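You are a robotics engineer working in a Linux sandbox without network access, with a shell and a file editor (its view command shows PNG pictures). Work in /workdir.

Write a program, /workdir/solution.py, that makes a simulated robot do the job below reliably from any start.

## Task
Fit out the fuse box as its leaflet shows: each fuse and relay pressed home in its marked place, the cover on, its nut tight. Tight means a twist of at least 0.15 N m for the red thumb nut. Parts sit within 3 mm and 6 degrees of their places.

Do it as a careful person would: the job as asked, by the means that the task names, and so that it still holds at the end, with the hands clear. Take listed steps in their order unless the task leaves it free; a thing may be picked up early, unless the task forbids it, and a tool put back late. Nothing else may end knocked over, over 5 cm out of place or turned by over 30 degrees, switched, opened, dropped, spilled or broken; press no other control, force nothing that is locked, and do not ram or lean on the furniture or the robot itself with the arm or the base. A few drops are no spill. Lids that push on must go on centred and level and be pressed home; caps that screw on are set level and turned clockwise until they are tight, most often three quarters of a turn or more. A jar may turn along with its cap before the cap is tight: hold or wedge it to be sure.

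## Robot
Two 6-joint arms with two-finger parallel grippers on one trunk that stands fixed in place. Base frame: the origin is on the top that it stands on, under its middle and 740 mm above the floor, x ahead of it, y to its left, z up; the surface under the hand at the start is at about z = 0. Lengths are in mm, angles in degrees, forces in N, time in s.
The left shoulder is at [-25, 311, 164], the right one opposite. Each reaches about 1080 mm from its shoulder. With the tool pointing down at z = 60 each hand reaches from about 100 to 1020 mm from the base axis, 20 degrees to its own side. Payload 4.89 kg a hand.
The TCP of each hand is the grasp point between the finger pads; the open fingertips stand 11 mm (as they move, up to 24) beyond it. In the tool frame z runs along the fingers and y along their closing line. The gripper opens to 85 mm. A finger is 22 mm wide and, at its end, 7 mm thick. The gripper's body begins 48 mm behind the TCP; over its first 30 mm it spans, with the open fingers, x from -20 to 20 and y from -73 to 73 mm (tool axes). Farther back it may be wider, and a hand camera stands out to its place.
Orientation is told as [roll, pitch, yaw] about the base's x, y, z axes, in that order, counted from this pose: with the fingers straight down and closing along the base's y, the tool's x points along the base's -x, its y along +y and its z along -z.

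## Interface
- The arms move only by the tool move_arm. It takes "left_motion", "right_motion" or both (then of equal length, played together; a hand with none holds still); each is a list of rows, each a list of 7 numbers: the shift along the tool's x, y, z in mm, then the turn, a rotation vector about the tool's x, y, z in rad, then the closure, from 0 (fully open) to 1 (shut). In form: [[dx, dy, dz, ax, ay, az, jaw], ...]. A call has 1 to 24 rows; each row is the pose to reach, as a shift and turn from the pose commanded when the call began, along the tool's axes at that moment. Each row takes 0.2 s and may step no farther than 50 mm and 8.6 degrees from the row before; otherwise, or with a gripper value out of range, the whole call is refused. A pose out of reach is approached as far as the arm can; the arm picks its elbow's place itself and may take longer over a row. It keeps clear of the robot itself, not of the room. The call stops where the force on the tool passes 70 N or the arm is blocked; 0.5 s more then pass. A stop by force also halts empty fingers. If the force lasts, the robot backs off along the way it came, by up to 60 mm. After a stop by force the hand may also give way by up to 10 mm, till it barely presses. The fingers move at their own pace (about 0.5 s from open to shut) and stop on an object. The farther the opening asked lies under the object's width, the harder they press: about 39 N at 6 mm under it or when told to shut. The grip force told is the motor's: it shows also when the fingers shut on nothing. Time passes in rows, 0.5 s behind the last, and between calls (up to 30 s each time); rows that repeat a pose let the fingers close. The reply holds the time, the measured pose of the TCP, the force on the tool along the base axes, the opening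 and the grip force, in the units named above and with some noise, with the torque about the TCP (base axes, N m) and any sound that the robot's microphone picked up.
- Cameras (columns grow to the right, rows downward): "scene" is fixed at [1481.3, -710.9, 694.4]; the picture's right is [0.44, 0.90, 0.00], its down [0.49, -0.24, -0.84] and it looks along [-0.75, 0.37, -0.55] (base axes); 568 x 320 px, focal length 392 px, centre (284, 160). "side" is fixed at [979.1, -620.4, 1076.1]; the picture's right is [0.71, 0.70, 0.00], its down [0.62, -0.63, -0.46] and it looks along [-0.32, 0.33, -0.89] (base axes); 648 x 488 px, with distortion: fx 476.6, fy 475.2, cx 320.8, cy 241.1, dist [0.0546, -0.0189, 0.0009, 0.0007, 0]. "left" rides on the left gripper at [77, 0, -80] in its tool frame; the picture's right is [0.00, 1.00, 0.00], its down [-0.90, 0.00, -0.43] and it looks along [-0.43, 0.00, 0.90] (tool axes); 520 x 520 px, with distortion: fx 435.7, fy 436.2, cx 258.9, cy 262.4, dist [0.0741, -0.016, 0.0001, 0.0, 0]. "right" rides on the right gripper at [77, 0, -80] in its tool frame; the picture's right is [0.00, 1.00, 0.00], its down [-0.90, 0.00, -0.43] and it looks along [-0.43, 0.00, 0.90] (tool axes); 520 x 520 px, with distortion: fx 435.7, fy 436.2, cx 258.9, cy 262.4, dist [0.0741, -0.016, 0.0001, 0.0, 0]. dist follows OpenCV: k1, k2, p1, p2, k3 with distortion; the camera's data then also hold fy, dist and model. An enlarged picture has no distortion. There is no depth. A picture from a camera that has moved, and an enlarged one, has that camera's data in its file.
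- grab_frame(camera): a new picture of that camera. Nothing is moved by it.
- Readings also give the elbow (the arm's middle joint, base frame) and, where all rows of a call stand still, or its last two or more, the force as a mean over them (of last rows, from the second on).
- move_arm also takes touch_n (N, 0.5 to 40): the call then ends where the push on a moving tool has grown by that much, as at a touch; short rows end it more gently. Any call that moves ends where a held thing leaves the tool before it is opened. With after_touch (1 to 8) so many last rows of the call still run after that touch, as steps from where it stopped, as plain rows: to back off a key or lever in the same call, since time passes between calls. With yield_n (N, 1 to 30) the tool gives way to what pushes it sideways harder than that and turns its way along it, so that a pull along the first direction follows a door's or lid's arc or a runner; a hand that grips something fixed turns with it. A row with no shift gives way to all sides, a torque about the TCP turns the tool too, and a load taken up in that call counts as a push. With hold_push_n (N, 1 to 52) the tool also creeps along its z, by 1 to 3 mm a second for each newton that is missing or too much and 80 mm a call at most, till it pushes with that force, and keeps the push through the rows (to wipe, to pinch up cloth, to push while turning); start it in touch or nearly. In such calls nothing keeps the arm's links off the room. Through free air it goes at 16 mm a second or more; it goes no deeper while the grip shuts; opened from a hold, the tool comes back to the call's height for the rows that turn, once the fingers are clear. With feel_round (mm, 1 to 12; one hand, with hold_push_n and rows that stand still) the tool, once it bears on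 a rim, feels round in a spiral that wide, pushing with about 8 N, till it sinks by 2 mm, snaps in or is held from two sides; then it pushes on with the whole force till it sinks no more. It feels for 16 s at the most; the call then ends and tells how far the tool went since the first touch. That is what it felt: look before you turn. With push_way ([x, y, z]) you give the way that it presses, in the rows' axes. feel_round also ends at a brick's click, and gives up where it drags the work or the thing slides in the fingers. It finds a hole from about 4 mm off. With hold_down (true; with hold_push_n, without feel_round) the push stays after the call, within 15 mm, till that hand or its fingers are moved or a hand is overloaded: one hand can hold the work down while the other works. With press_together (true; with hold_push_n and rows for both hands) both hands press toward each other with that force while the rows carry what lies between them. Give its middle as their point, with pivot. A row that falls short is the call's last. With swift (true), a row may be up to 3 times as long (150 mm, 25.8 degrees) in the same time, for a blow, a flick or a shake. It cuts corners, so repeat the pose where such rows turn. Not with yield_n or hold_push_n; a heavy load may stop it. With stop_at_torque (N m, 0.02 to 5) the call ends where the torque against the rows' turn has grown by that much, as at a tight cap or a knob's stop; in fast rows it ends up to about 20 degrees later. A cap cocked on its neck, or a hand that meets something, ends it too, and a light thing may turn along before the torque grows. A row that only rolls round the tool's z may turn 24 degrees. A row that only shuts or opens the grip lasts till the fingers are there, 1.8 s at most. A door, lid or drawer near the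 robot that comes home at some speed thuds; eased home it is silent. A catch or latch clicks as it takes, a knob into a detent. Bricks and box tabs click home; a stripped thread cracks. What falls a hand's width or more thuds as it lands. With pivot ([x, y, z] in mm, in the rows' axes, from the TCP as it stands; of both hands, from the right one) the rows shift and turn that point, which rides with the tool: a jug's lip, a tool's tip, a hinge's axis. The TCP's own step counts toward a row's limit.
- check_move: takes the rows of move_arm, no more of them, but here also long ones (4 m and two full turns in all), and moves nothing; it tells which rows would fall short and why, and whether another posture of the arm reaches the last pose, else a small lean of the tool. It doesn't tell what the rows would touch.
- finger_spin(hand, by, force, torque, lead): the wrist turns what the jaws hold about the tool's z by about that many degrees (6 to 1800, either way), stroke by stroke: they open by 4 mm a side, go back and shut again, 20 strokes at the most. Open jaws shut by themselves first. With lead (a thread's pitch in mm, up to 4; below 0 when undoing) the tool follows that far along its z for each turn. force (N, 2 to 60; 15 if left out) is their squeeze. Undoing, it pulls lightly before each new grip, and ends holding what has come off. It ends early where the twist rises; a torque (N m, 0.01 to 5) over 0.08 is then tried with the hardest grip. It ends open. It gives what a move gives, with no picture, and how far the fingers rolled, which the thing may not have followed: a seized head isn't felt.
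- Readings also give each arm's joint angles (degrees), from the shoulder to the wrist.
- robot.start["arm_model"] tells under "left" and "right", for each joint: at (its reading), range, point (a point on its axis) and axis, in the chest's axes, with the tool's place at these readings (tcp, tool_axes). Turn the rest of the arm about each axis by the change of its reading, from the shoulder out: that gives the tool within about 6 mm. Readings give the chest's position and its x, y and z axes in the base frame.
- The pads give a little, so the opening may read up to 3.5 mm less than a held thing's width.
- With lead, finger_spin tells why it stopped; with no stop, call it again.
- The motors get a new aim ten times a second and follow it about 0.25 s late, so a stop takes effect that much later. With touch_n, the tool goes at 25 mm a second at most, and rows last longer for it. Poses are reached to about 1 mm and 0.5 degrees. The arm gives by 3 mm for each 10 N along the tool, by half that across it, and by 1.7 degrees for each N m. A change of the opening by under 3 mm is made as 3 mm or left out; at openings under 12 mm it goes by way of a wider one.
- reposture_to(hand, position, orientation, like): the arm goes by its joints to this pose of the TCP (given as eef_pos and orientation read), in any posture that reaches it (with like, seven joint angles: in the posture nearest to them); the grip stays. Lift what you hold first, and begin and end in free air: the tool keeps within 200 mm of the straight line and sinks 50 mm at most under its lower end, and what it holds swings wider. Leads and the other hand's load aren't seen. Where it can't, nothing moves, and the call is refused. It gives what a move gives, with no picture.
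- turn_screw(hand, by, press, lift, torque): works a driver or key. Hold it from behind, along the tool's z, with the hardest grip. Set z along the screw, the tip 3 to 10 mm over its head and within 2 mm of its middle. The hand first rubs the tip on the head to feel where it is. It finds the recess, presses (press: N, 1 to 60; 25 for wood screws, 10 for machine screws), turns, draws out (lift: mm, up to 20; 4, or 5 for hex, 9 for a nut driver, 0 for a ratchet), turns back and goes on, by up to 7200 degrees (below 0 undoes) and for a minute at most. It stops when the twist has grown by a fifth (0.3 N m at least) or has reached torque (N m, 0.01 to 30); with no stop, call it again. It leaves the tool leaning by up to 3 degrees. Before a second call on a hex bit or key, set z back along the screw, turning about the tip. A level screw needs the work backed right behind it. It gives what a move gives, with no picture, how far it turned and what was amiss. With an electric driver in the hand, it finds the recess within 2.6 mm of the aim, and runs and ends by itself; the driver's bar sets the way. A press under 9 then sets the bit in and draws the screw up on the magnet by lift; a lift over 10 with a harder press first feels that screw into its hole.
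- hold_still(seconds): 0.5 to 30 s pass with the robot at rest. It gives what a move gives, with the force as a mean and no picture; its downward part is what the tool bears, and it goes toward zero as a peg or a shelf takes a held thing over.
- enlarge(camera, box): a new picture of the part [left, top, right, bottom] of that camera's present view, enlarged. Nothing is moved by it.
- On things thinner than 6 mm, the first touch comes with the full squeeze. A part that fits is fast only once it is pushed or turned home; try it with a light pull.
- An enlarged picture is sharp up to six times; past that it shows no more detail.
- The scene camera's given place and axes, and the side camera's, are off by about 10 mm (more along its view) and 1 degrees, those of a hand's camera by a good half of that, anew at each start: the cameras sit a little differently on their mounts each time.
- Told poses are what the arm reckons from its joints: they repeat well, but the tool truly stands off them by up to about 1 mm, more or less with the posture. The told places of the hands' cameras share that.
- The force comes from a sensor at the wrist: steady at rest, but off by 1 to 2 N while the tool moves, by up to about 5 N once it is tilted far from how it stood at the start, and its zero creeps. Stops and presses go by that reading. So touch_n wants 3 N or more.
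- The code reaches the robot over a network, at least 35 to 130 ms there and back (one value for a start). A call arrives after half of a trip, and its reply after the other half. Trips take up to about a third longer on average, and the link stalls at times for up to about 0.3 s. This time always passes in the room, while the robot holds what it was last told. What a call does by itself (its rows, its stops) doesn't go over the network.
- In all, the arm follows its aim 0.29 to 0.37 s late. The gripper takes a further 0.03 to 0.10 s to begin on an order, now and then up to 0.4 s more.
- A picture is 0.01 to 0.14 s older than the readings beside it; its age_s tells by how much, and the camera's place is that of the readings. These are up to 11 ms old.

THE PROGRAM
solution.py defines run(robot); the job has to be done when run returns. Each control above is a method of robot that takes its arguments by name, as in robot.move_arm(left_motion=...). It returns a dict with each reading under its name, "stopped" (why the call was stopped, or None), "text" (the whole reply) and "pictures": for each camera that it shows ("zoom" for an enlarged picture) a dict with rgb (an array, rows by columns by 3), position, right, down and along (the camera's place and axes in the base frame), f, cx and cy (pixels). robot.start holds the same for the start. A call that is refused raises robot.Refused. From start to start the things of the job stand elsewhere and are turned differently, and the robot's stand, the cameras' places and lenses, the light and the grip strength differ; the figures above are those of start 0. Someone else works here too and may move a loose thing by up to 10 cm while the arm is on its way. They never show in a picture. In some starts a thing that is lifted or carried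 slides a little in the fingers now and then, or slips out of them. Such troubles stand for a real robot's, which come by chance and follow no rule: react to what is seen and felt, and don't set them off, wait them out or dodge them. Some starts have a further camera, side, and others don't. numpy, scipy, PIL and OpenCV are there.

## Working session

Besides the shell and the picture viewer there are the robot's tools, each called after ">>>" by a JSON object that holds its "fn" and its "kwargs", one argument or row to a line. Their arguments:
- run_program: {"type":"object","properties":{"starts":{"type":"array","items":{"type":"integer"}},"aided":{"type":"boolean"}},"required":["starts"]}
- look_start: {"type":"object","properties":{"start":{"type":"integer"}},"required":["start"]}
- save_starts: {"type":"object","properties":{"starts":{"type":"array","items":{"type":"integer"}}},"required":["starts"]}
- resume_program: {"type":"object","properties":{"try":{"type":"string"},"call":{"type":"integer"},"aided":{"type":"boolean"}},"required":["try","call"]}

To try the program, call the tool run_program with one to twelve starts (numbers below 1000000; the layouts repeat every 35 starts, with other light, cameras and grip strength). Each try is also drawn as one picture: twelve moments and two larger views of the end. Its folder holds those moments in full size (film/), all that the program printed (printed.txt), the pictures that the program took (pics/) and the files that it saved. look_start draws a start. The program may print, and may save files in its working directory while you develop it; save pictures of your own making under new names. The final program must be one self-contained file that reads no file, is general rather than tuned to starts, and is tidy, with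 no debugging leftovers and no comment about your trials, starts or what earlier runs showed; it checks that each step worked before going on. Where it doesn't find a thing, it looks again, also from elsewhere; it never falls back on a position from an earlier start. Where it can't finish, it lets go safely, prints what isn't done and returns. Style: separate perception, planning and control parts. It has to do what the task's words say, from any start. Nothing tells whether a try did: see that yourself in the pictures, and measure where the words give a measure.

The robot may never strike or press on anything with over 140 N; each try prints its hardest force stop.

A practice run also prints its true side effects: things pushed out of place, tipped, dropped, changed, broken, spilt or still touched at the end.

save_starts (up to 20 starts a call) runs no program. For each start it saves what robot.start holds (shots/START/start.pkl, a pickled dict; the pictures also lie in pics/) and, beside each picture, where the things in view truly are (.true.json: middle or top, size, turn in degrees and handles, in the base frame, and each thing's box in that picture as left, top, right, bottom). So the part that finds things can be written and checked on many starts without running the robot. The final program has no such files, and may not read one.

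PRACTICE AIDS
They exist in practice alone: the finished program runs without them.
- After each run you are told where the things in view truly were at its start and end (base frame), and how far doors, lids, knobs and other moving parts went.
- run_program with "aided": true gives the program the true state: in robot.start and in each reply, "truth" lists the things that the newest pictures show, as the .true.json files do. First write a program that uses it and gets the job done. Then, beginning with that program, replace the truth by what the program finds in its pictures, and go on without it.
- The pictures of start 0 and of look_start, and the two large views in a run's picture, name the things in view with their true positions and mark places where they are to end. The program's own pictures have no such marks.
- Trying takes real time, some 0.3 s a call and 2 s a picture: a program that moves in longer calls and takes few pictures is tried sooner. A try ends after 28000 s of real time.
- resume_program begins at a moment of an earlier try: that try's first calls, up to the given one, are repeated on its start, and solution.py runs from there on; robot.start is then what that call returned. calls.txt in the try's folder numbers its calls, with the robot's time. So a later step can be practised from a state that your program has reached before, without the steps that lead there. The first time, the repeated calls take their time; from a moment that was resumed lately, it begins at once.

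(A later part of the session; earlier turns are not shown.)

View /workdir/v/m0.png

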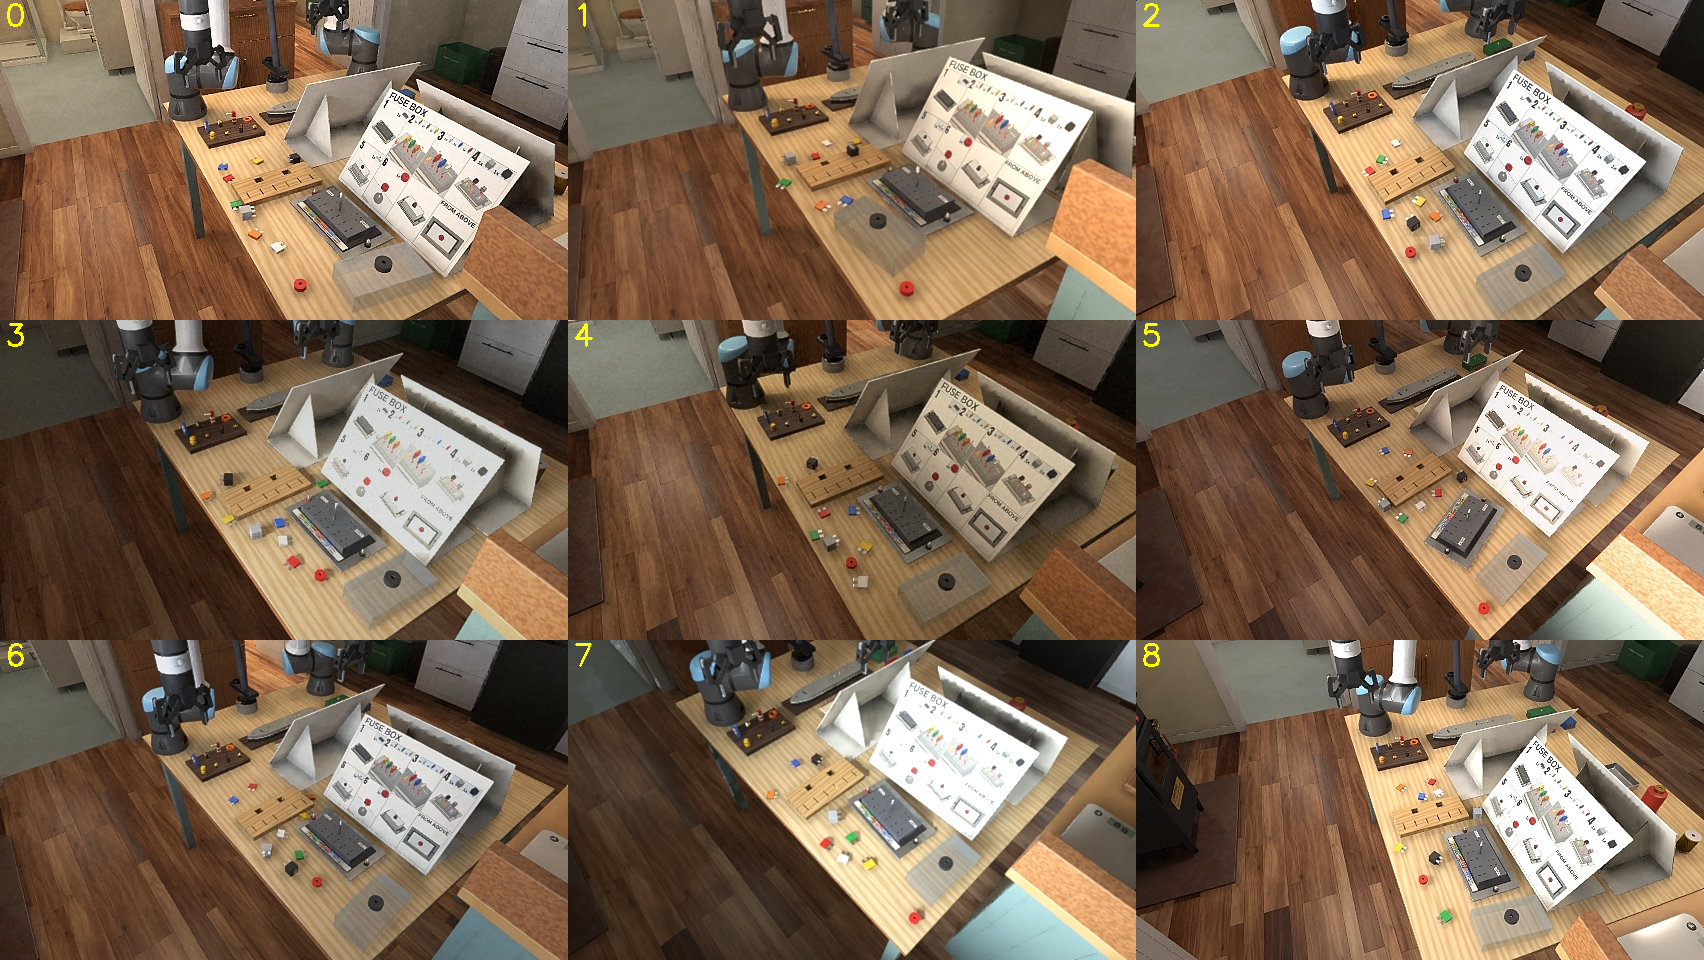

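```bash
cd /workdir; for k in "fuse block" "clear fuse cover" "fuse stand" "red thumb" "relay" ; do grep "$k" survey.txt | sed 's/\.0//g'; done; awk '{$1=$1};1' survey.txt | grep -v == | sed 's/ \[.*//' | sort | uniq -c; grep "large" survey.txt | grep -v " 88$"
```

```text
    fuse block [856, -236, 47] [250, 150, 93] 4 0
    fuse block [857, -221, 47] [250, 150, 93] 1 0
    fuse block [856, -226, 47] [250, 150, 93] -4 0
    fuse block [860, -235, 47] [250, 150, 93] 0 0
    fuse block [860, -235, 47] [250, 150, 93] 0 0
    fuse block [890, -302, 47] [250, 150, 93] -73 0
    fuse block [860, -235, 47] [250, 150, 93] 0 0
    fuse block [813, -288, 47] [250, 150, 93] -6 0
    fuse block [864, -282, 47] [250, 150, 93] -1 0
    fuse block [874, -242, 47] [250, 150, 93] -3 0
    fuse block [843, -235, 47] [250, 150, 93] 0 0
    fuse block [873, -236, 47] [250, 150, 93] -2 0
    fuse block [815, -421, 47] [250, 150, 93] 163 0
    fuse block [853, -273, 47] [250, 150, 93] 2 0
    fuse block [867, -221, 47] [250, 150, 93] 1 0
    fuse block [857, -232, 47] [250, 150, 93] -7 0
    fuse block [808, -283, 47] [250, 150, 93] 1 0
    fuse block [868, -232, 47] [250, 150, 93] 0 0
    fuse block [862, -224, 47] [250, 150, 93] 0 0
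    fuse block [850, -242, 47] [250, 150, 93] -3 0
    fuse block [853, -225, 47] [250, 150, 93] 3 0
    fuse block [878, -228, 47] [250, 150, 93] 0 0
    fuse block [860, -235, 47] [250, 150, 93] 0 0
    fuse block [878, -234, 47] [250, 150, 93] -1 0
    fuse block [866, -234, 47] [250, 150, 93] 2 0
    fuse block [869, -219, 47] [250, 150, 93] -1 0
    fuse block [792, -397, 47] [250, 150, 93] 92 0
    fuse block [860, -235, 47] [250, 150, 93] 0 0
    fuse block [876, -272, 47] [250, 150, 93] -1 0
    fuse block [857, -241, 47] [250, 150, 93] 3 0
    fuse block [867, -241, 47] [250, 150, 93] 1 0
    fuse block [860, -235, 47] [250, 150, 93] 0 0
    fuse block [860, -285, 47] [250, 150, 93] 0 0
    fuse block [838, -346, 47] [250, 150, 93] 108 0
    fuse block [853, -228, 47] [250, 150, 93] 1 0
    clear fuse cover [1066, -268, 34] [184, 96, 67] 83 0
    clear fuse cover [941, -386, 34] [184, 96, 67] -168 0
    clear fuse cover [1077, -277, 34] [184, 96, 67] 86 0
    clear fuse cover [1085, -257, 34] [184, 96, 67] 88 0
    clear fuse cover [1087, -286, 34] [184, 96, 67] 88 0
    clear fuse cover [1073, -308, 34] [184, 96, 67] 95 0
    clear fuse cover [1086, -339, 34] [184, 96, 67] 95 0
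    clear fuse cover [1032, -316, 34] [184, 96, 67] 87 0
    clear fuse cover [1081, -298, 34] [184, 96, 67] 85 0
    clear fuse cover [1086, -282, 34] [184, 96, 67] 89 0
    clear fuse cover [1058, -331, 34] [184, 96, 67] 83 0
    clear fuse cover [1067, -260, 34] [184, 96, 67] 91 0
    clear fuse cover [1038, -333, 34] [184, 96, 67] 89 0
    clear fuse cover [1070, -291, 34] [184, 96, 67] 83 0
    clear fuse cover [1085, -287, 34] [184, 96, 67] 96 0
    clear fuse cover [1063, -255, 34] [184, 96, 67] 86 0
    clear fuse cover [1010, -391, 34] [184, 96, 67] 84 0
    clear fuse cover [1096, -259, 34] [184, 96, 67] 90 0
    clear fuse cover [1085, -298, 34] [184, 96, 67] 89 0
    clear fuse cover [1075, -262, 34] [184, 96, 67] 99 0
    clear fuse cover [1087, -298, 34] [184, 96, 67] 95 0
    clear fuse cover [1079, -299, 34] [184, 96, 67] -86 0
    clear fuse cover [1088, -340, 34] [184, 96, 67] 98 0
    clear fuse cover [1088, -275, 34] [184, 96, 67] -98 0
    clear fuse cover [1074, -271, 34] [184, 96, 67] 97 0
    clear fuse cover [1070, -313, 34] [184, 96, 67] 91 0
    clear fuse cover [1020, -305, 34] [184, 96, 67] 91 0
    clear fuse cover [1081, -258, 34] [184, 96, 67] 95 0
    clear fuse cover [1078, -345, 34] [184, 96, 67] 92 0
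    clear fuse cover [1094, -310, 34] [184, 96, 67] 91 0
    clear fuse cover [1086, -248, 34] [184, 96, 67] 96 0
    clear fuse cover [1057, -289, 34] [184, 96, 67] 85 0
    clear fuse cover [1079, -326, 34] [184, 96, 67] 92 0
    clear fuse cover [1037, -329, 34] [184, 96, 67] 92 0
    clear fuse cover [1054, -340, 34] [184, 96, 67] 91 0
    fuse stand [648, -315, 9] [110, 244, 18] 0 0
    fuse stand [648, -315, 9] [110, 244, 18] 0 0
    fuse stand [648, -315, 9] [110, 244, 18] 0 0
    fuse stand [598, -365, 9] [110, 244, 18] 0 0
    fuse stand [648, -315, 9] [110, 244, 18] 0 0
    fuse stand [648, -315, 9] [110, 244, 18] 0 0
    fuse stand [648, -315, 9] [110, 244, 18] 0 0
    fuse stand [598, -365, 9] [110, 244, 18] 0 0
    fuse stand [648, -315, 9] [110, 244, 18] 0 0
    red thumb nut [1000, -430, 8] [28, 28, 15] 145 0
    red thumb nut [1081, -410, 8] [28, 28, 15] -142 0
    red thumb nut [871, -454, 8] [28, 28, 15] 152 0
    red thumb nut [967, -359, 8] [28, 28, 15] -5 0
    red thumb nut [916, -428, 8] [28, 28, 15] 90 0
    red thumb nut [1101, -440, 8] [28, 28, 15] 152 0
    red thumb nut [933, -386, 8] [28, 28, 15] 169 0
    red thumb nut [1066, -465, 8] [28, 28, 15] 22 0
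    red thumb nut [878, -468, 8] [28, 28, 15] 174 0
    red thumb nut [881, -408, 8] [28, 28, 15] -177 0
    red thumb nut [846, -372, 8] [28, 28, 15] 162 0
    red thumb nut [1025, -441, 8] [28, 28, 15] 139 0
    red thumb nut [988, -456, 8] [28, 28, 15] 175 0
    red thumb nut [995, -434, 8] [28, 28, 15] 81 0
    red thumb nut [1102, -431, 8] [28, 28, 15] 142 0
    red thumb nut [786, -363, 8] [28, 28, 15] 114 0
    red thumb nut [729, -504, 8] [28, 28, 15] -15 0
    red thumb nut [1008, -383, 8] [28, 28, 15] 138 0
    red thumb nut [894, -372, 8] [28, 28, 15] 60 0
    red thumb nut [1072, -412, 8] [28, 28, 15] -42 0
    red thumb nut [743, -364, 8] [28, 28, 15] 162 0
    red thumb nut [933, -400, 8] [28, 28, 15] 125 0
    red thumb nut [932, -443, 8] [28, 28, 15] -46 0
    red thumb nut [808, -424, 8] [28, 28, 15] 106 0
    red thumb nut [1094, -444, 8] [28, 28, 15] 170 0
    red thumb nut [975, -446, 8] [28, 28, 15] 95 0
    red thumb nut [1062, -464, 8] [28, 28, 15] -34 0
    red thumb nut [1051, -441, 8] [28, 28, 15] -29 0
    red thumb nut [958, -487, 8] [28, 28, 15] 22 0
    red thumb nut [975, -450, 8] [28, 28, 15] -147 0
    red thumb nut [790, -440, 8] [28, 28, 15] 42 0
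    red thumb nut [943, -401, 8] [28, 28, 15] 50 0
    red thumb nut [861, -491, 8] [28, 28, 15] -32 0
    red thumb nut [874, -522, 8] [28, 28, 15] -116 0
    red thumb nut [907, -437, 8] [28, 28, 15] 16 0
    black relay [564, -216, 14] [28, 28, 37] -90 90
    grey relay [736, -441, 14] [28, 28, 37] 80 90
    black relay [620, -270, 26] [28, 28, 37] 0 0
    grey relay [541, -439, 14] [28, 28, 37] -90 90
    black relay [799, -406, 14] [28, 28, 37] -177 90
    grey relay [883, -382, 14] [28, 28, 37] 68 90
    black relay [547, -392, 14] [28, 28, 37] -121 90
    grey relay [767, -420, 14] [28, 28, 37] 166 90
    black relay [543, -355, 14] [28, 28, 37] 125 90
    grey relay [841, -444, 14] [28, 28, 37] 90 90
    black relay [740, -185, 14] [28, 28, 37] 171 90
    grey relay [674, -462, 14] [28, 28, 37] 107 90
    black relay [854, -416, 14] [28, 28, 37] -176 90
    grey relay [767, -434, 14] [28, 28, 37] -43 90
    black relay [495, -314, 14] [28, 28, 37] 9 90
    grey relay [707, -419, 14] [28, 28, 37] 55 90
    black relay [825, -408, 14] [28, 28, 37] 30 90
    grey relay [692, -209, 14] [28, 28, 37] 161 90
    black relay [500, -295, 14] [28, 28, 37] 50 90
    grey relay [780, -381, 14] [28, 28, 37] -178 90
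    black relay [753, -398, 14] [28, 28, 37] 157 90
    grey relay [539, -341, 14] [28, 28, 37] -60 90
    black relay [760, -356, 14] [28, 28, 37] -79 90
    grey relay [959, -363, 14] [28, 28, 37] 99 90
    black relay [656, -220, 14] [28, 28, 37] 112 90
    grey relay [473, -371, 14] [28, 28, 37] -6 90
    black relay [738, -420, 14] [28, 28, 37] -108 90
    grey relay [509, -335, 14] [28, 28, 37] 72 90
    black relay [782, -385, 14] [28, 28, 37] -141 90
    grey relay [744, -448, 14] [28, 28, 37] -32 90
    black relay [491, -381, 14] [28, 28, 37] 91 90
    grey relay [678, -469, 14] [28, 28, 37] -30 90
    black relay [468, -479, 14] [28, 28, 37] 135 90
    grey relay [699, -446, 14] [28, 28, 37] -26 90
    black relay [825, -371, 14] [28, 28, 37] -136 90
    grey relay [776, -384, 14] [28, 28, 37] -180 90
    black relay [510, -313, 14] [28, 28, 37] -117 90
    grey relay [763, -383, 14] [28, 28, 37] -125 90
    black relay [778, -450, 14] [28, 28, 37] -77 90
    grey relay [552, -439, 14] [28, 28, 37] 91 90
    black relay [491, -279, 14] [28, 28, 37] 120 90
    grey relay [629, -456, 14] [28, 28, 37] -13 90
    black relay [508, -372, 14] [28, 28, 37] -3 90
    grey relay [489, -241, 14] [28, 28, 37] -167 90
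    black relay [796, -361, 14] [28, 28, 37] 29 90
    grey relay [879, -358, 14] [28, 28, 37] -16 90
    black relay [534, -258, 14] [28, 28, 37] 176 90
    grey relay [548, -451, 14] [28, 28, 37] 55 90
    black relay [523, -302, 14] [28, 28, 37] 34 90
    grey relay [837, -357, 14] [28, 28, 37] -42 90
    black relay [914, -398, 14] [28, 28, 37] 9 90
    grey relay [848, -424, 14] [28, 28, 37] 92 90
    black relay [403, -360, 14] [28, 28, 37] 135 90
    grey relay [486, -480, 14] [28, 28, 37] 61 90
    black relay [512, -246, 14] [28, 28, 37] 138 90
    grey relay [892, -407, 14] [28, 28, 37] -113 90
    black relay [822, -397, 14] [28, 28, 37] 24 90
    grey relay [537, -381, 14] [28, 28, 37] 23 90
    black relay [566, -391, 14] [28, 28, 37] -71 90
    grey relay [656, -158, 14] [28, 28, 37] -83 90
    black relay [695, -458, 14] [28, 28, 37] 177 90
    grey relay [856, -434, 14] [28, 28, 37] -52 90
    black relay [882, -351, 14] [28, 28, 37] -76 90
    grey relay [773, -423, 14] [28, 28, 37] 169 90
    black relay [744, -408, 14] [28, 28, 37] 76 90
    grey relay [682, -514, 14] [28, 28, 37] -132 90
    black relay [607, -523, 14] [28, 28, 37] 129 90
    grey relay [463, -337, 14] [28, 28, 37] 64 90
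    black relay [540, -342, 14] [28, 28, 37] 170 90
    grey relay [563, -397, 14] [28, 28, 37] 63 90
     35 black relay
      9 bow board
     26 cabin roof
     35 clear fuse cover
      1 diesel filter leaflet
     35 fuse block
      2 fuse box leaflet
      9 fuse stand
     35 grey relay
     35 large blue fuse
     35 large green fuse
     35 large orange fuse
     35 large red fuse
     35 large white fuse
     35 large yellow fuse
     35 model boat leaflet
     10 model chimney
      2 model headlamp
     14 model hull
     28 model water can
     14 mushroom vent
     35 red thumb nut
     25 roof rest
    large yellow fuse [724.0, -244.0, 9.0] [10.0, 29.0, 34.0] 172.0 91
    large orange fuse [674.0, -215.0, 23.0] [10.0, 29.0, 34.0] -90.0 0
    large red fuse [721.0, -196.0, 9.0] [10.0, 29.0, 34.0] 173.0 90
```

View /workdir/v/m1.png

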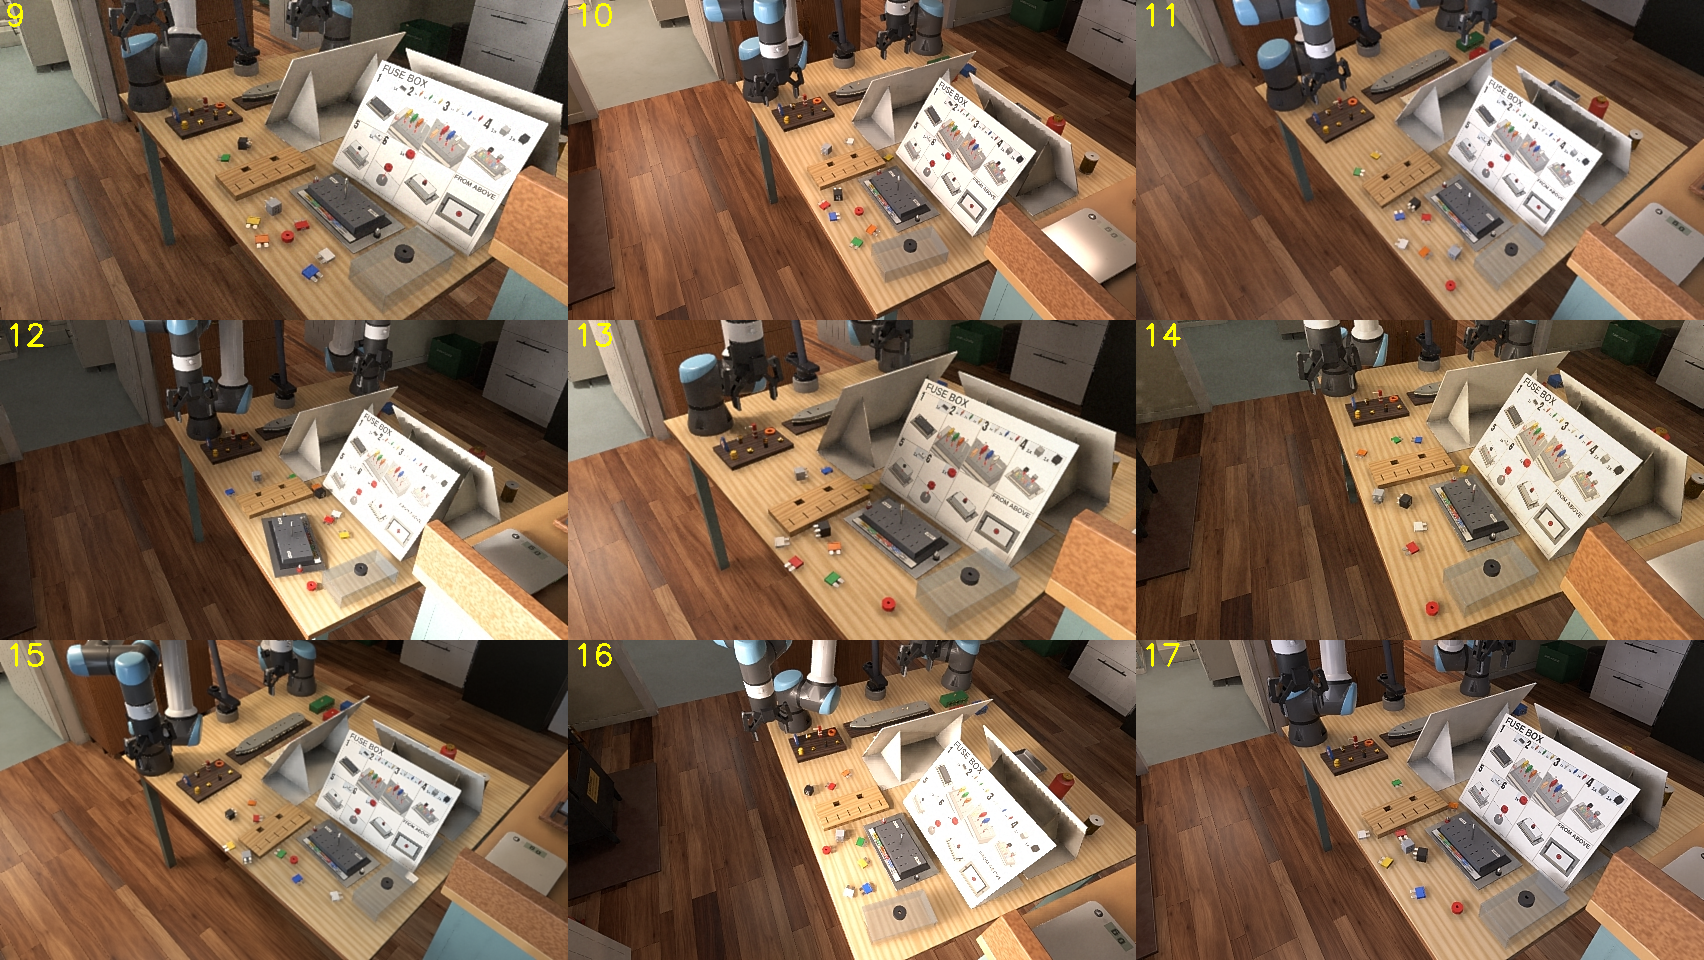

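```bash
cd /workdir; grep -E "leaflet" survey.txt | sort | uniq -c; cat > solution.py <<'E'
import numpy as np
def run(robot):
    print(robot.start.keys())
    for box in ([410,150,630,370],[420,170,530,280],[480,200,590,310],[520,240,630,350],[400,230,510,340],[470,270,580,380],[335,260,465,380],[260,230,370,340],[410,330,530,450]):
        r=robot.enlarge(camera='side',box=box)
        print(r['text'], {k:(v if k!='rgb' else v.shape) for k,v in r['pictures']['zoom'].items()})
    r=robot.enlarge(camera='scene',box=[330,80,540,290])
    r=robot.grab_frame(camera='right')
    print(r.keys(), r['text'])
    r=robot.move_arm(right_motion=[[0,0,-10,0,0,0,0]])
    print(r.keys(), r['text'],r['pictures'].keys())
    r=robot.check_move(right_motion=[[-600,0,-10,0,0,0,0],[-900,0,-10,0,0,0,0]])
    print(r)
E
```

```text
      1     diesel filter leaflet [840.0, 131.0, 133.0] [420.0, 193.0, 265.0] 180.0 0
      2     fuse box leaflet [820.0, -81.0, 133.0] [420.0, 193.0, 265.0] 0.0 0
      5     model boat leaflet [469.0, -20.0, 133.0] [420.0, 193.0, 265.0] -90.0 0
      4     model boat leaflet [519.0, -20.0, 133.0] [420.0, 193.0, 265.0] -90.0 0
     26     model boat leaflet [519.0, 30.0, 133.0] [420.0, 193.0, 265.0] -90.0 0
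```

>>> {"fn": "run_program", "kwargs": {
  "starts": [0],
  "aided": true
}}

```text
start 0: the program ran to its end; ended at 2 s after 13 calls; force stops 0; side effects: none; picture: runs/003_start0/film.png
truly, at the start (base frame, mm): fuse block middle [856.0, -236.0, 47.0], turned 4.0 degrees; clear fuse cover middle [1066.0, -268.0, 34.0], turned 83.0 degrees; large yellow fuse middle [503.0, -317.0, 4.0], turned -162.0 degrees; large green fuse middle [686.0, -455.0, 4.0], turned -6.0 degrees; large orange fuse middle [807.0, -448.0, 4.0], turned 119.0 degrees; large red fuse middle [562.0, -429.0, 4.0], turned 11.0 degrees; large blue fuse middle [486.0, -423.0, 4.0], turned 154.0 degrees; large white fuse middle [874.0, -419.0, 4.0], turned 102.0 degrees; black relay middle [564.0, -216.0, 14.0], turned -90.0 degrees; grey relay middle [736.0, -441.0, 14.0], turned 80.0 degrees; red thumb nut middle [1000.0, -430.0, 8.0], turned 145.0 degrees; model water can middle [325.0, -403.0, 25.0], turned -90.0 degrees; mushroom vent middle [325.0, -351.0, 20.0], turned -90.0 degrees; model chimney middle [325.0, -299.0, 30.0], turned -90.0 degrees; bow board middle [255.0, -403.0, 32.0], turned -90.0 degrees; model boat leaflet middle [519.0, 30.0, 133.0], turned -90.0 degrees
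truly, at the end (base frame, mm): fuse block middle [856.0, -236.0, 47.0], turned 4.0 degrees; clear fuse cover middle [1066.0, -268.0, 34.0], turned 83.0 degrees; large yellow fuse middle [503.0, -317.0, 4.0], turned -162.0 degrees; large green fuse middle [686.0, -455.0, 4.0], turned -6.0 degrees; large orange fuse middle [807.0, -448.0, 4.0], turned 119.0 degrees; large red fuse middle [562.0, -429.0, 4.0], turned 11.0 degrees; large blue fuse middle [486.0, -423.0, 4.0], turned 154.0 degrees; large white fuse middle [874.0, -419.0, 4.0], turned 102.0 degrees; black relay middle [564.0, -216.0, 14.0], turned -90.0 degrees; grey relay middle [736.0, -441.0, 14.0], turned 80.0 degrees; red thumb nut middle [1000.0, -430.0, 8.0], turned 145.0 degrees; model water can middle [325.0, -403.0, 25.0], turned -90.0 degrees; mushroom vent middle [325.0, -351.0, 20.0], turned -90.0 degrees; model boat leaflet middle [519.0, 30.0, 133.0], turned -90.0 degrees; model chimney middle [325.0, -299.0, 30.0], turned -90.0 degrees; bow board middle [255.0, -403.0, 32.0], turned -90.0 degrees
es the last pose from here)', 'right hand would fall short': 'row 1, 2 (row 1: joint 3 at its end (1 is at the shoulder); short by 115.0 mm and 0.0 degrees; no clear posture reaches the last pose from here)', 'truth': [{'name': 'fuse block', 'centre': [856.0, -236.0, 47.0], 'size': [250.0, 150.0, 93.0], 'yaw': 4.0, 'tilt': 0, 'foot_top_z': [0.0, 93.0]}, {'name': 'clear fuse cover', 'centre': [1066.0, -268.0, 34.0], 'size': [184.0, 96.0, 67.0], 'yaw': 83.0, 'tilt': 0, 'foot_top_z': [0.0, 67.0]}, {'name': 'large yellow fuse', 'centre': [503.0, -317.0, 4.0], 'size': [10.0, 29.0, 34.0], 'yaw': -162.0, 'tilt': 88, 'foot_top_z': [-1.0, 10.0]}, {'name': 'large green fuse', 'centre': [686.0, -455.0, 4.0],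 'size': [10.0, 29.0, 34.0], 'yaw': -6.0, 'tilt': 88, 'foot_top_z': [-1.0, 10.0]}, {'name': 'large orange fuse', 'centre': [807.0, -448.0, 4.0], 'size': [10.0, 29.0, 34.0], 'yaw': 119.0, 'tilt': 88, 'foot_top_z': [-1.0, 10.0]}, {'name': 'large red fuse', 'centre': [562.0, -429.0, 4.0], 'size': [10.0, 29.0, 34.0], 'yaw': 11.0, 'tilt': 88, 'foot_top_z': [-1.0, 10.0]}, {'name': 'large blue fuse', 'centre': [486.0, -423.0, 4.0], 'size': [10.0, 29.0, 34.0], 'yaw': 154.0, 'tilt': 88, 'foot_top_z': [-1.0, 10.0]}, {'name': 'large white fuse', 'centre': [874.0, -419.0, 4.0], 'size': [10.0, 29.0, 34.0], 'yaw': 102.0, 'tilt': 88, 'foot_top_z': [-1.0, 10.0]}, {'name': 'black relay', 'centre': [564.0, -216.0, 14.0], 'size': [28.0, 28.0, 37.0], 'yaw': -90.0, 'tilt': 90, 'foot_top_z': [0.0, 28.0]}, {'name': 'grey relay', 'centre': [736.0, -441.0, 14.0], 'size': [28.0, 28.0, 37.0], 'yaw': 80.0, 'tilt': 90, 'foot_top_z': [0.0, 28.0]}, {'name': 'red thumb nut', 'centre': [1000.0, -430.0, 8.0], 'size': [28.0, 28.0, 15.0], 'yaw': 145.0, 'tilt': 0, 'foot_top_z': [0.0, 15.0]}, {'name': 'model water can', 'centre': [325.0, -403.0, 25.0], 'size': [21.0, 21.0, 34.0], 'yaw': -90.0, 'tilt': 0, 'foot_top_z': [9.0, 42.0]}, {'name': 'mushroom vent', 'centre': [325.0, -351.0, 20.0], 'size': [20.0, 20.0, 23.0], 'yaw': -90.0, 'tilt': 0, 'foot_top_z': [9.0, 32.0]}, {'name': 'model boat leaflet', 'centre': [519.0, 30.0, 133.0], 'size': [420.0, 193.0, 265.0], 'yaw': -90.0, 'tilt': 0, 'foot_top_z': [0.0, 265.0]}, {'name': 'model chimney', 'centre': [325.0, -299.0, 30.0], 'size': [14.0, 14.0, 44.0], 'yaw': -90.0, 'tilt': 0, 'foot_top_z': [9.0, 52.0]}, {'name': 'bow board', 'centre': [255.0, -403.0, 32.0], 'size': [8.0, 52.0, 49.0], 'yaw': -90.0, 'tilt': 0, 'foot_top_z': [7.0, 56.0]}], 'pictures': {}}
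```

```bash
cd /workdir; ls -R runs/003_start0; cut -c1-700 runs/003_start0/printed.txt; cat runs/003_start0/calls.txt
```

```text
runs/003_start0:
calls.txt
film
film.png
pics
printed.txt
solution.py

runs/003_start0/film:
00_0s.png
01_0s.png
02_0s.png
03_0s.png
04_0s.png
05_0s.png
06_2s.png
07_2s.png
08_2s.png
09_2s.png
10_2s.png
11_2s.png

runs/003_start0/pics:
000_left.json
000_left.png
000_right.json
000_right.png
000_scene.json
000_scene.png
000_side.json
000_side.png
001_zoom.json
001_zoom.png
002_zoom.json
002_zoom.png
003_zoom.json
003_zoom.png
004_zoom.json
004_zoom.png
005_zoom.json
005_zoom.png
006_zoom.json
006_zoom.png
007_zoom.json
007_zoom.png
008_zoom.json
008_zoom.png
009_zoom.json
009_zoom.png
010_zoom.json
010_zoom.png
011_right.json
011_right.png
dict_keys(['stopped', 'text', 't', 'left_eef_pos', 'left_orientation', 'left_wrist_force', 'left_moment', 'left_finger_gap', 'left_finger_force', 'left_joint angles', 'left_elbow', 'right_eef_pos', 'right_orientation', 'right_wrist_force', 'right_moment', 'right_finger_gap', 'right_finger_force', 'right_joint angles', 'right_elbow', 'chest position', 'chest axes', 'truth', 'pictures', 'arm_model'])
2.22 times; it has an f, cx and cy of its own {'position': array([ 979.1, -620.4, 1076.1]), 'right': array([0.7135, 0.7006, 0.    ]), 'down': array([ 0.6213, -0.6327, -0.4622]), 'along': array([-0.3239,  0.3298, -0.8868]), 'f': 1059.1, 'cx': -80.4, 'cy': 202.2, 'age_s': 0.086, 'rgb': (488, 648, 3)}
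4.44 times; it has an f, cx and cy of its own {'position': array([ 979.1, -620.4, 1076.1]), 'right': array([0.7135, 0.7006, 0.    ]), 'down': array([ 0.6213, -0.6327, -0.4622]), 'along': array([-0.3239,  0.3298, -0.8868]), 'f': 2114.3, 'cx': -354.4, 'cy': 315.2, 'age_s': 0.099, 'rgb': (488, 648, 3)}
4.45 times; it has an f, cx and cy of its own {'position': array([ 979.1, -620.4, 1076.1]), 'right': array([0.7135, 0.7006, 0.    ]), 'down': array([ 0.6213, -0.6327, -0.4622]), 'along': array([-0.3239,  0.3298, -0.8868]), 'f': 2122.1, 'cx': -617.4, 'cy': 182.3, 'age_s': 0.046, 'rgb': (488, 648, 3)}
4.47 times; it has an f, cx and cy of its own {'position': array([ 979.1, -620.4, 1076.1]), 'right': array([0.7135, 0.7006, 0.    ]), 'down': array([ 0.6213, -0.6327, -0.4622]), 'along': array([-0.3239,  0.3298, -0.8868]), 'f': 2131.6, 'cx': -793.7, 'cy': 5.4, 'age_s': 0.059, 'rgb': (488, 648, 3)}
4.44 times; it has an f, cx and cy of its own {'position': array([ 979.1, -620.4, 1076.1]), 'right': array([0.7135, 0.7006, 0.    ]), 'down': array([ 0.6213, -0.6327, -0.4622]), 'along': array([-0.3239,  0.3298, -0.8868]), 'f': 2115.9, 'cx': -267.4, 'cy': 49.2, 'age_s': 0.082, 'rgb': (488, 648, 3)}
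4.46 times; it has an f, cx and cy of its own {'position': array([ 979.1, -620.4, 1076.1]), 'right': array([0.7135, 0.7006, 0.    ]), 'down': array([ 0.6213, -0.6327, -0.4622]), 'along': array([-0.3239,  0.3298, -0.8868]), 'f': 2123.7, 'cx': -573.6, 'cy': -126.6, 'age_s': 0.095, 'rgb': (488, 648, 3)}
4.07 times; it has an f, cx and cy of its own {'position': array([ 979.1, -620.4, 1076.1]), 'right': array([0.7135, 0.7006, 0.    ]), 'down': array([ 0.6213, -0.6327, -0.4622]), 'along': array([-0.3239,  0.3298, -0.8868]), 'f': 1941.0, 'cx': 3.1, 'cy': -76.8, 'age_s': 0.109, 'rgb': (488, 648, 3)}
4.43 times; it has an f, cx and cy of its own {'position': array([ 979.1, -620.4, 1076.1]), 'right': array([0.7135, 0.7006, 0.    ]), 'down': array([ 0.6213, -0.6327, -0.4622]), 'along': array([-0.3239,  0.3298, -0.8868]), 'f': 2112.7, 'cx': 349.6, 'cy': 49.1, 'age_s': 0.055, 'rgb': (488, 648, 3)}
4.10 times; it has an f, cx and cy of its own {'position': array([ 979.1, -620.4, 1076.1]), 'right': array([0.7135, 0.7006, 0.    ]), 'down': array([ 0.6213, -0.6327, -0.4622]), 'along': array([-0.3239,  0.3298, -0.8868]), 'f': 1955.5, 'cx': -280.6, 'cy': -361.2, 'age_s': 0.068, 'rgb': (488, 648, 3)}
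dict_keys(['stopped', 'text', 'taken', 'truth', 'pictures']) taken
dict_keys(['stopped', 'text', 't', 'left_eef_pos', 'left_orientation', 'left_wrist_force', 'left_moment', 'left_finger_gap', 'left_finger_force', 'left_joint angles', 'left_elbow', 'right_eef_pos', 'right_orientation', 'right_wrist_force', 'right_moment', 'right_finger_gap', 'right_finger_force', 'right_joint angles', 'right_elbow', "right joints allow a turn about the tool's z of", 'chest position', 'chest axes', 'truth', 'pictures']) t: 1.8
left_eef_pos: [388.4, -7.2, 347.9]
left_orientation: [0.0, 0.0, 0.0]
left_wrist_force: [0.3, 0.0, -0.1]
left_moment: [0.01, 0.04, 0.0]
left_finger_gap: 85.3
left_finger_force: 0.1
left_joint angles: [38.0, 4.0, 0.0, 85.7, 89.7, 90.0, 38.0]
left_elbow: [79.0, 395.8, 588.0]
right_eef_pos: [418.5, -439.6, 276.1]
right_orientation: [0.0, 0.1, 0.0]
right_wrist_force: [-0.3, -0.1, -0.4]
right_moment: [0.01, -0.05, -0.03]
right_finger_gap: 85.3
right_finger_force: 0.0
right_joint angles: [-25.0, -21.6, 0.0, 117.6, 95.9, 90.1, -25.0]
right_elbow: [-79.0, -347.9, 559.2]
right joints allow a turn about the tool's z of: [200.0, -150.0]
chest position: [0.1, -0.0, 163.9]
chest axes: [[1.0, 0.0, 0.0], [0.0, 1.0, 0.0], [0.0, 0.0, 1.0]] dict_keys([])
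{'stopped': None, 'text': 'right hand would fall short: row 1, 2 (row 1: joint 3 at its end (1 is at the shoulder); short by 115.0 mm and 0.0 degrees; no clear posture reaches the last pose from here)', 'right hand would fall short': 'row 1, 2 (row 1: joint 3 at its end (1 is at the shoulder); short by 115.0 mm and 0.0 degrees; no clear posture reaches the last pose from here)', 'truth': [{'name': 'fuse block', 'centre': [856.0, -236.0, 47.0], 'size': [250.0, 150.0, 93.0], 'yaw': 4.0, 'tilt': 0, 'foot_top_z': [0.0, 93.0]}, {'name': 'clear fuse cover', 'centre': [1066.0, -268.0, 34.0], 'size': [184.0, 96.0, 67.0], 'yaw': 83.0, 'tilt': 0, 'foot_top_z': [0.0, 67.0]}, {'name': 'large yellow fuse
1 0.1 s enlarge
2 0.2 s enlarge
3 0.2 s enlarge
4 0.3 s enlarge
5 0.4 s enlarge
6 0.5 s enlarge
7 0.6 s enlarge
8 0.7 s enlarge
9 0.7 s enlarge
10 0.8 s enlarge
11 0.9 s grab_frame
12 1.8 s move_arm
13 1.9 s check_move
```

```bash
cd /workdir; cat > tile.py <<'E'
import sys,cv2,numpy as np
out=sys.argv[1]; cols=int(sys.argv[2]); fs=sys.argv[3:]
ims=[cv2.imread(f) for f in fs]
h=max(i.shape[0] for i in ims); w=max(i.shape[1] for i in ims)
rows=(len(ims)+cols-1)//cols
M=np.zeros((rows*h,cols*w,3),np.uint8)
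for k,(i,f) in enumerate(zip(ims,fs)):
    r,c=divmod(k,cols); M[r*h:r*h+i.shape[0],c*w:c*w+i.shape[1]]=i
    cv2.putText(M,f.split('/')[-1][:-4],(c*w+3,r*h+14),0,0.5,(0,255,255),1)
if M.shape[1]>1950:
    s=1950/M.shape[1]; M=cv2.resize(M,None,fx=s,fy=s,interpolation=cv2.INTER_AREA)
cv2.imwrite(out,M)
E
python3 tile.py v/t.png 3 runs/003_start0/pics/00[1-9]_zoom.png
```

```text
(no output)
```

View /workdir/v/t.png

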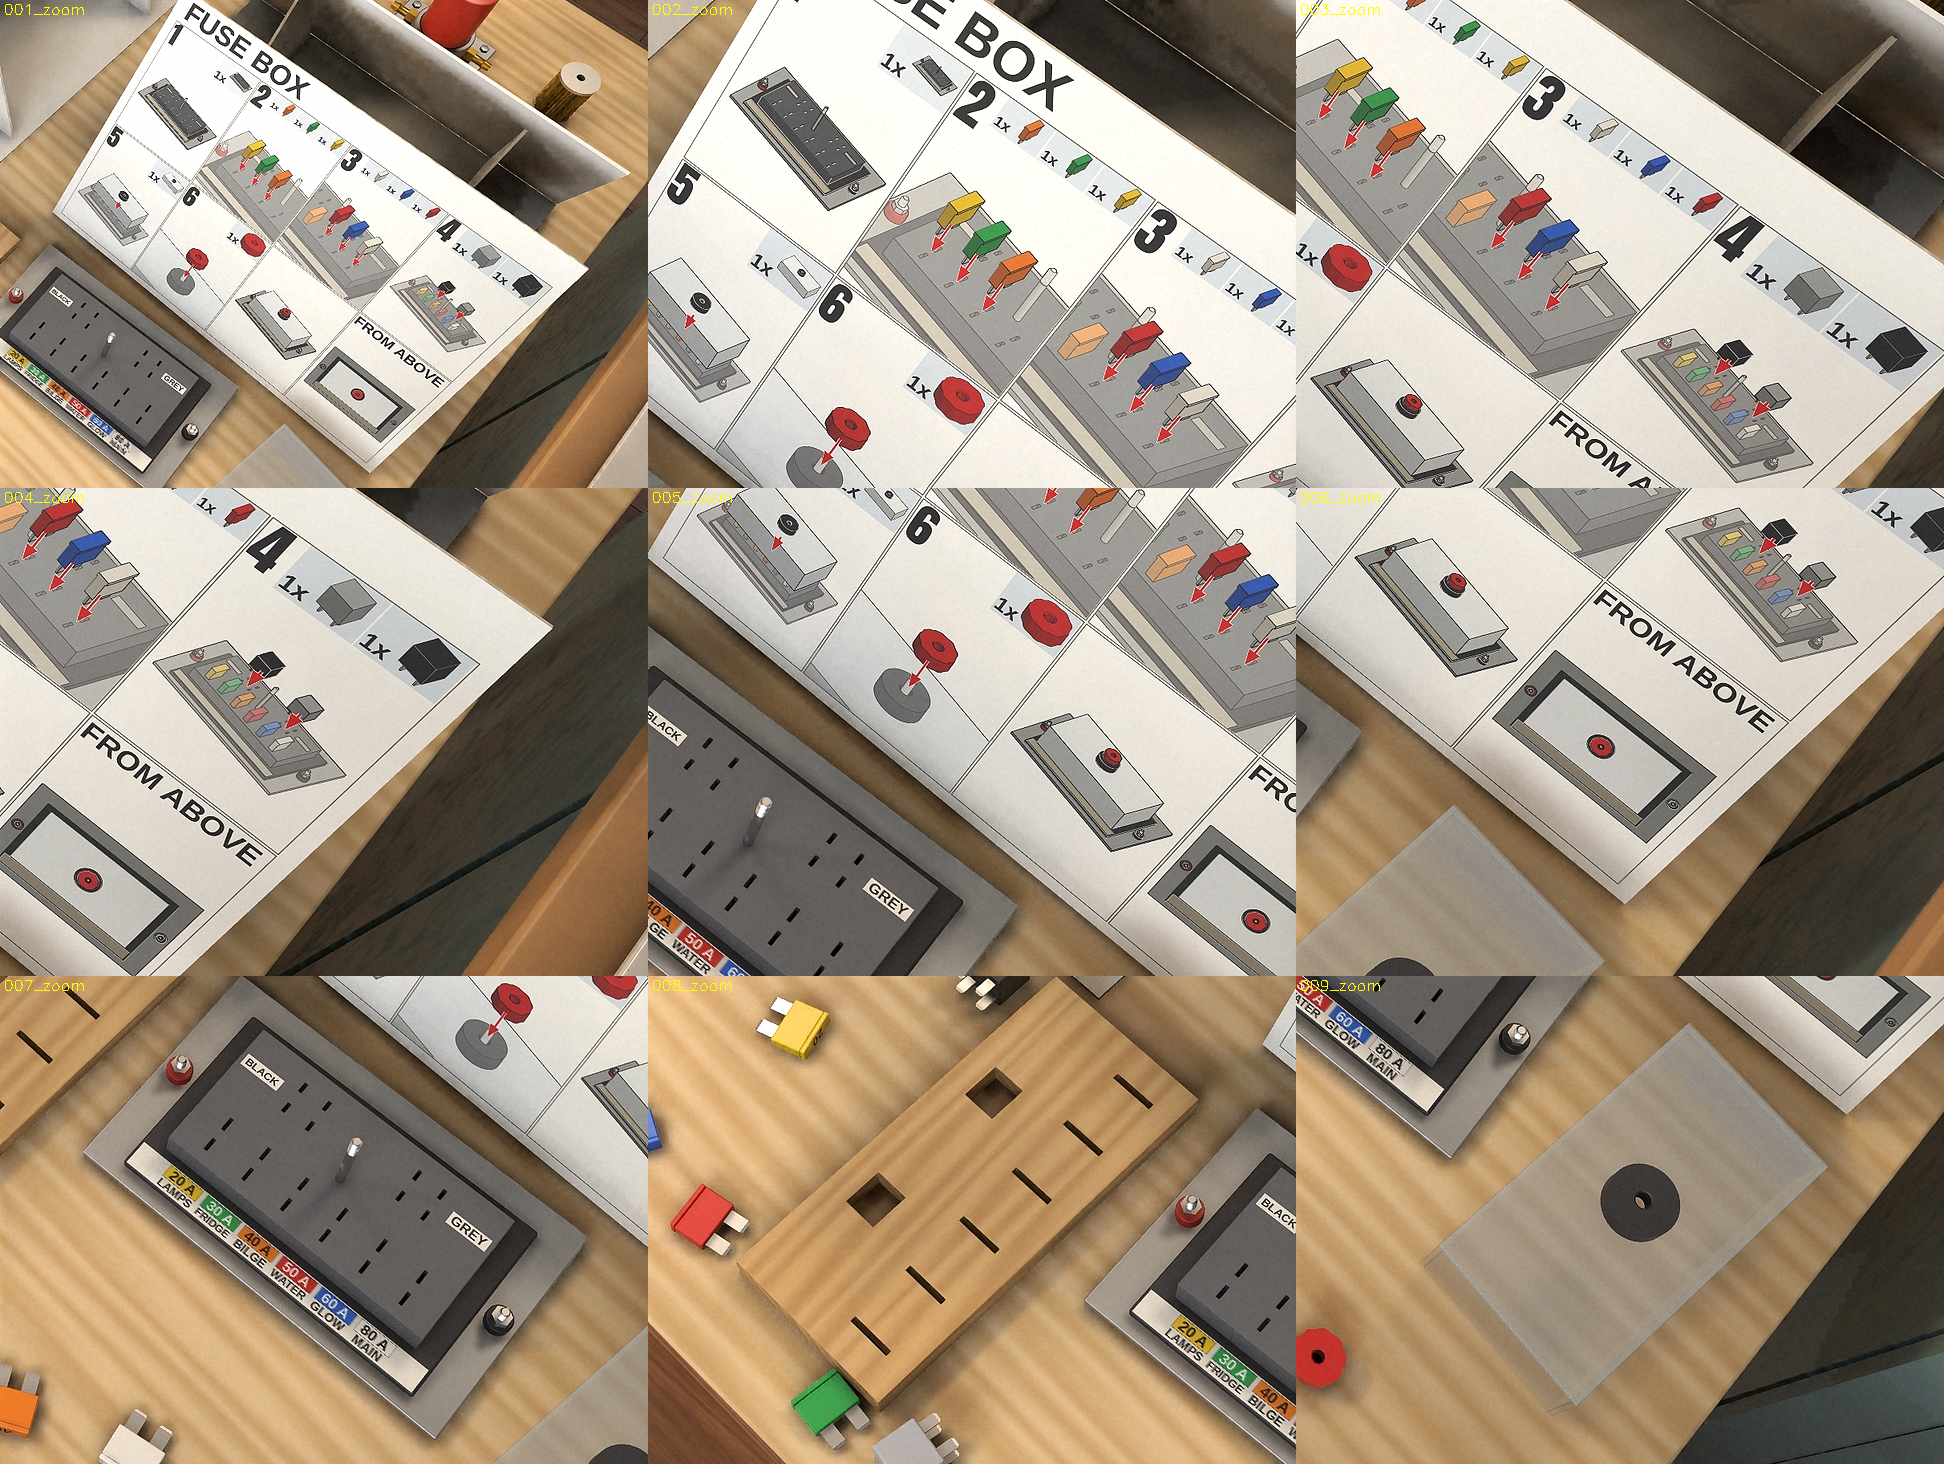

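```bash
cd /workdir
mkdir -p dev; cat > dev/lib0.py <<'E'
import numpy as np, pickle, os
from scipy.spatial.transform import Rotation as Rot
R0=np.diag([-1.,1,-1])
def ori(rpy): return Rot.from_euler('xyz',rpy,degrees=True).as_matrix()@R0
class Arm:
    def __init__(s,robot):
        s.r=robot; s.st=robot.start; s.jaw=0.; s.log=[]
    @property
    def p(s): return np.array(s.st['right_eef_pos'])
    @property
    def R(s): return ori(s.st['right_orientation'])
    def go(s,p,R=None,jaw=None,step=40,rstep=7,hold=0,**kw):
        if R is None: R=s.R
        if jaw is not None: s.jaw=jaw
        for it in range(8):
            d=s.R.T@(np.array(p,float)-s.p); rv=Rot.from_matrix(s.R.T@R).as_rotvec()
            n=max(1,int(np.ceil(max(np.linalg.norm(d)/step,np.degrees(np.linalg.norm(rv))/rstep))))
            rows=[[*(d*k/n),*(rv*k/n),s.jaw] for k in range(1,n+1)]
            rows+= [rows[-1]]*hold
            s.st=s.r.move_arm(right_motion=[[float(x) for x in r] for r in rows[:24]],**kw)
            if len(rows)<=24 or s.st['stopped']: break
        return s.st
    def show(s,tag=''):
        t=s.st
        print(tag,'t',t['t'],t['right_eef_pos'],t['right_orientation'],'F',t['right_wrist_force'],t['right_moment'],'gap',t['right_finger_gap'],t['right_finger_force'],'q',t['right_joint angles'],t['stopped'],{k:v for k,v in t.items() if k not in ('text','stopped','truth','pictures','t') and not k.startswith(('left_','right_','chest','right joints'))})
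    def pic(s,tag='',cam='right',box=None):
        r=s.r.grab_frame(camera=cam) if box is None else s.r.enlarge(camera=cam,box=box)
        pic=list(r['pictures'].values())[0]
        s.log.append(dict(tag=tag,cam=cam,pic=pic,p=s.p,R=s.R,gap=s.st['right_finger_gap'],truth=r.get('truth')))
        return pic
    def save(s,name='log.pkl'): pickle.dump(s.log,open(name,'wb'))
E
cat > dev/e1.py <<'E'
def run(robot):
    print(os.getcwd(), os.path.exists('/workdir/dev'), os.listdir('.'))
    a=Arm(robot)
    for tag,p,rpy in [('a',[640,-330,260],[0,25,0]),('b',[780,-260,230],[0,10,0]),('c',[850,-240,160],[0,0,0]),('d',[830,-260,160],[0,0,60]),('e',[830,-260,160],[0,0,-60]),('f',[830,-300,160],[25,0,0]),('g',[860,-290,140],[0,-20,0]),('h',[950,-330,200],[0,-30,0]),('i',[640,-330,200],[0,0,0]),('j',[520,-330,80],[0,20,0]),('k',[560,-420,60],[0,0,0]),('l',[720,-440,90],[0,0,-80])]:
        a.go(p,ori(rpy),jaw=0 if tag<'k' else 0.6); a.show(tag)
        a.go(p,ori(rpy)); a.show(tag)
        a.pic(tag)
    a.save()
E
cat dev/lib0.py dev/e1.py > solution.py
```

```text
(no output)
```

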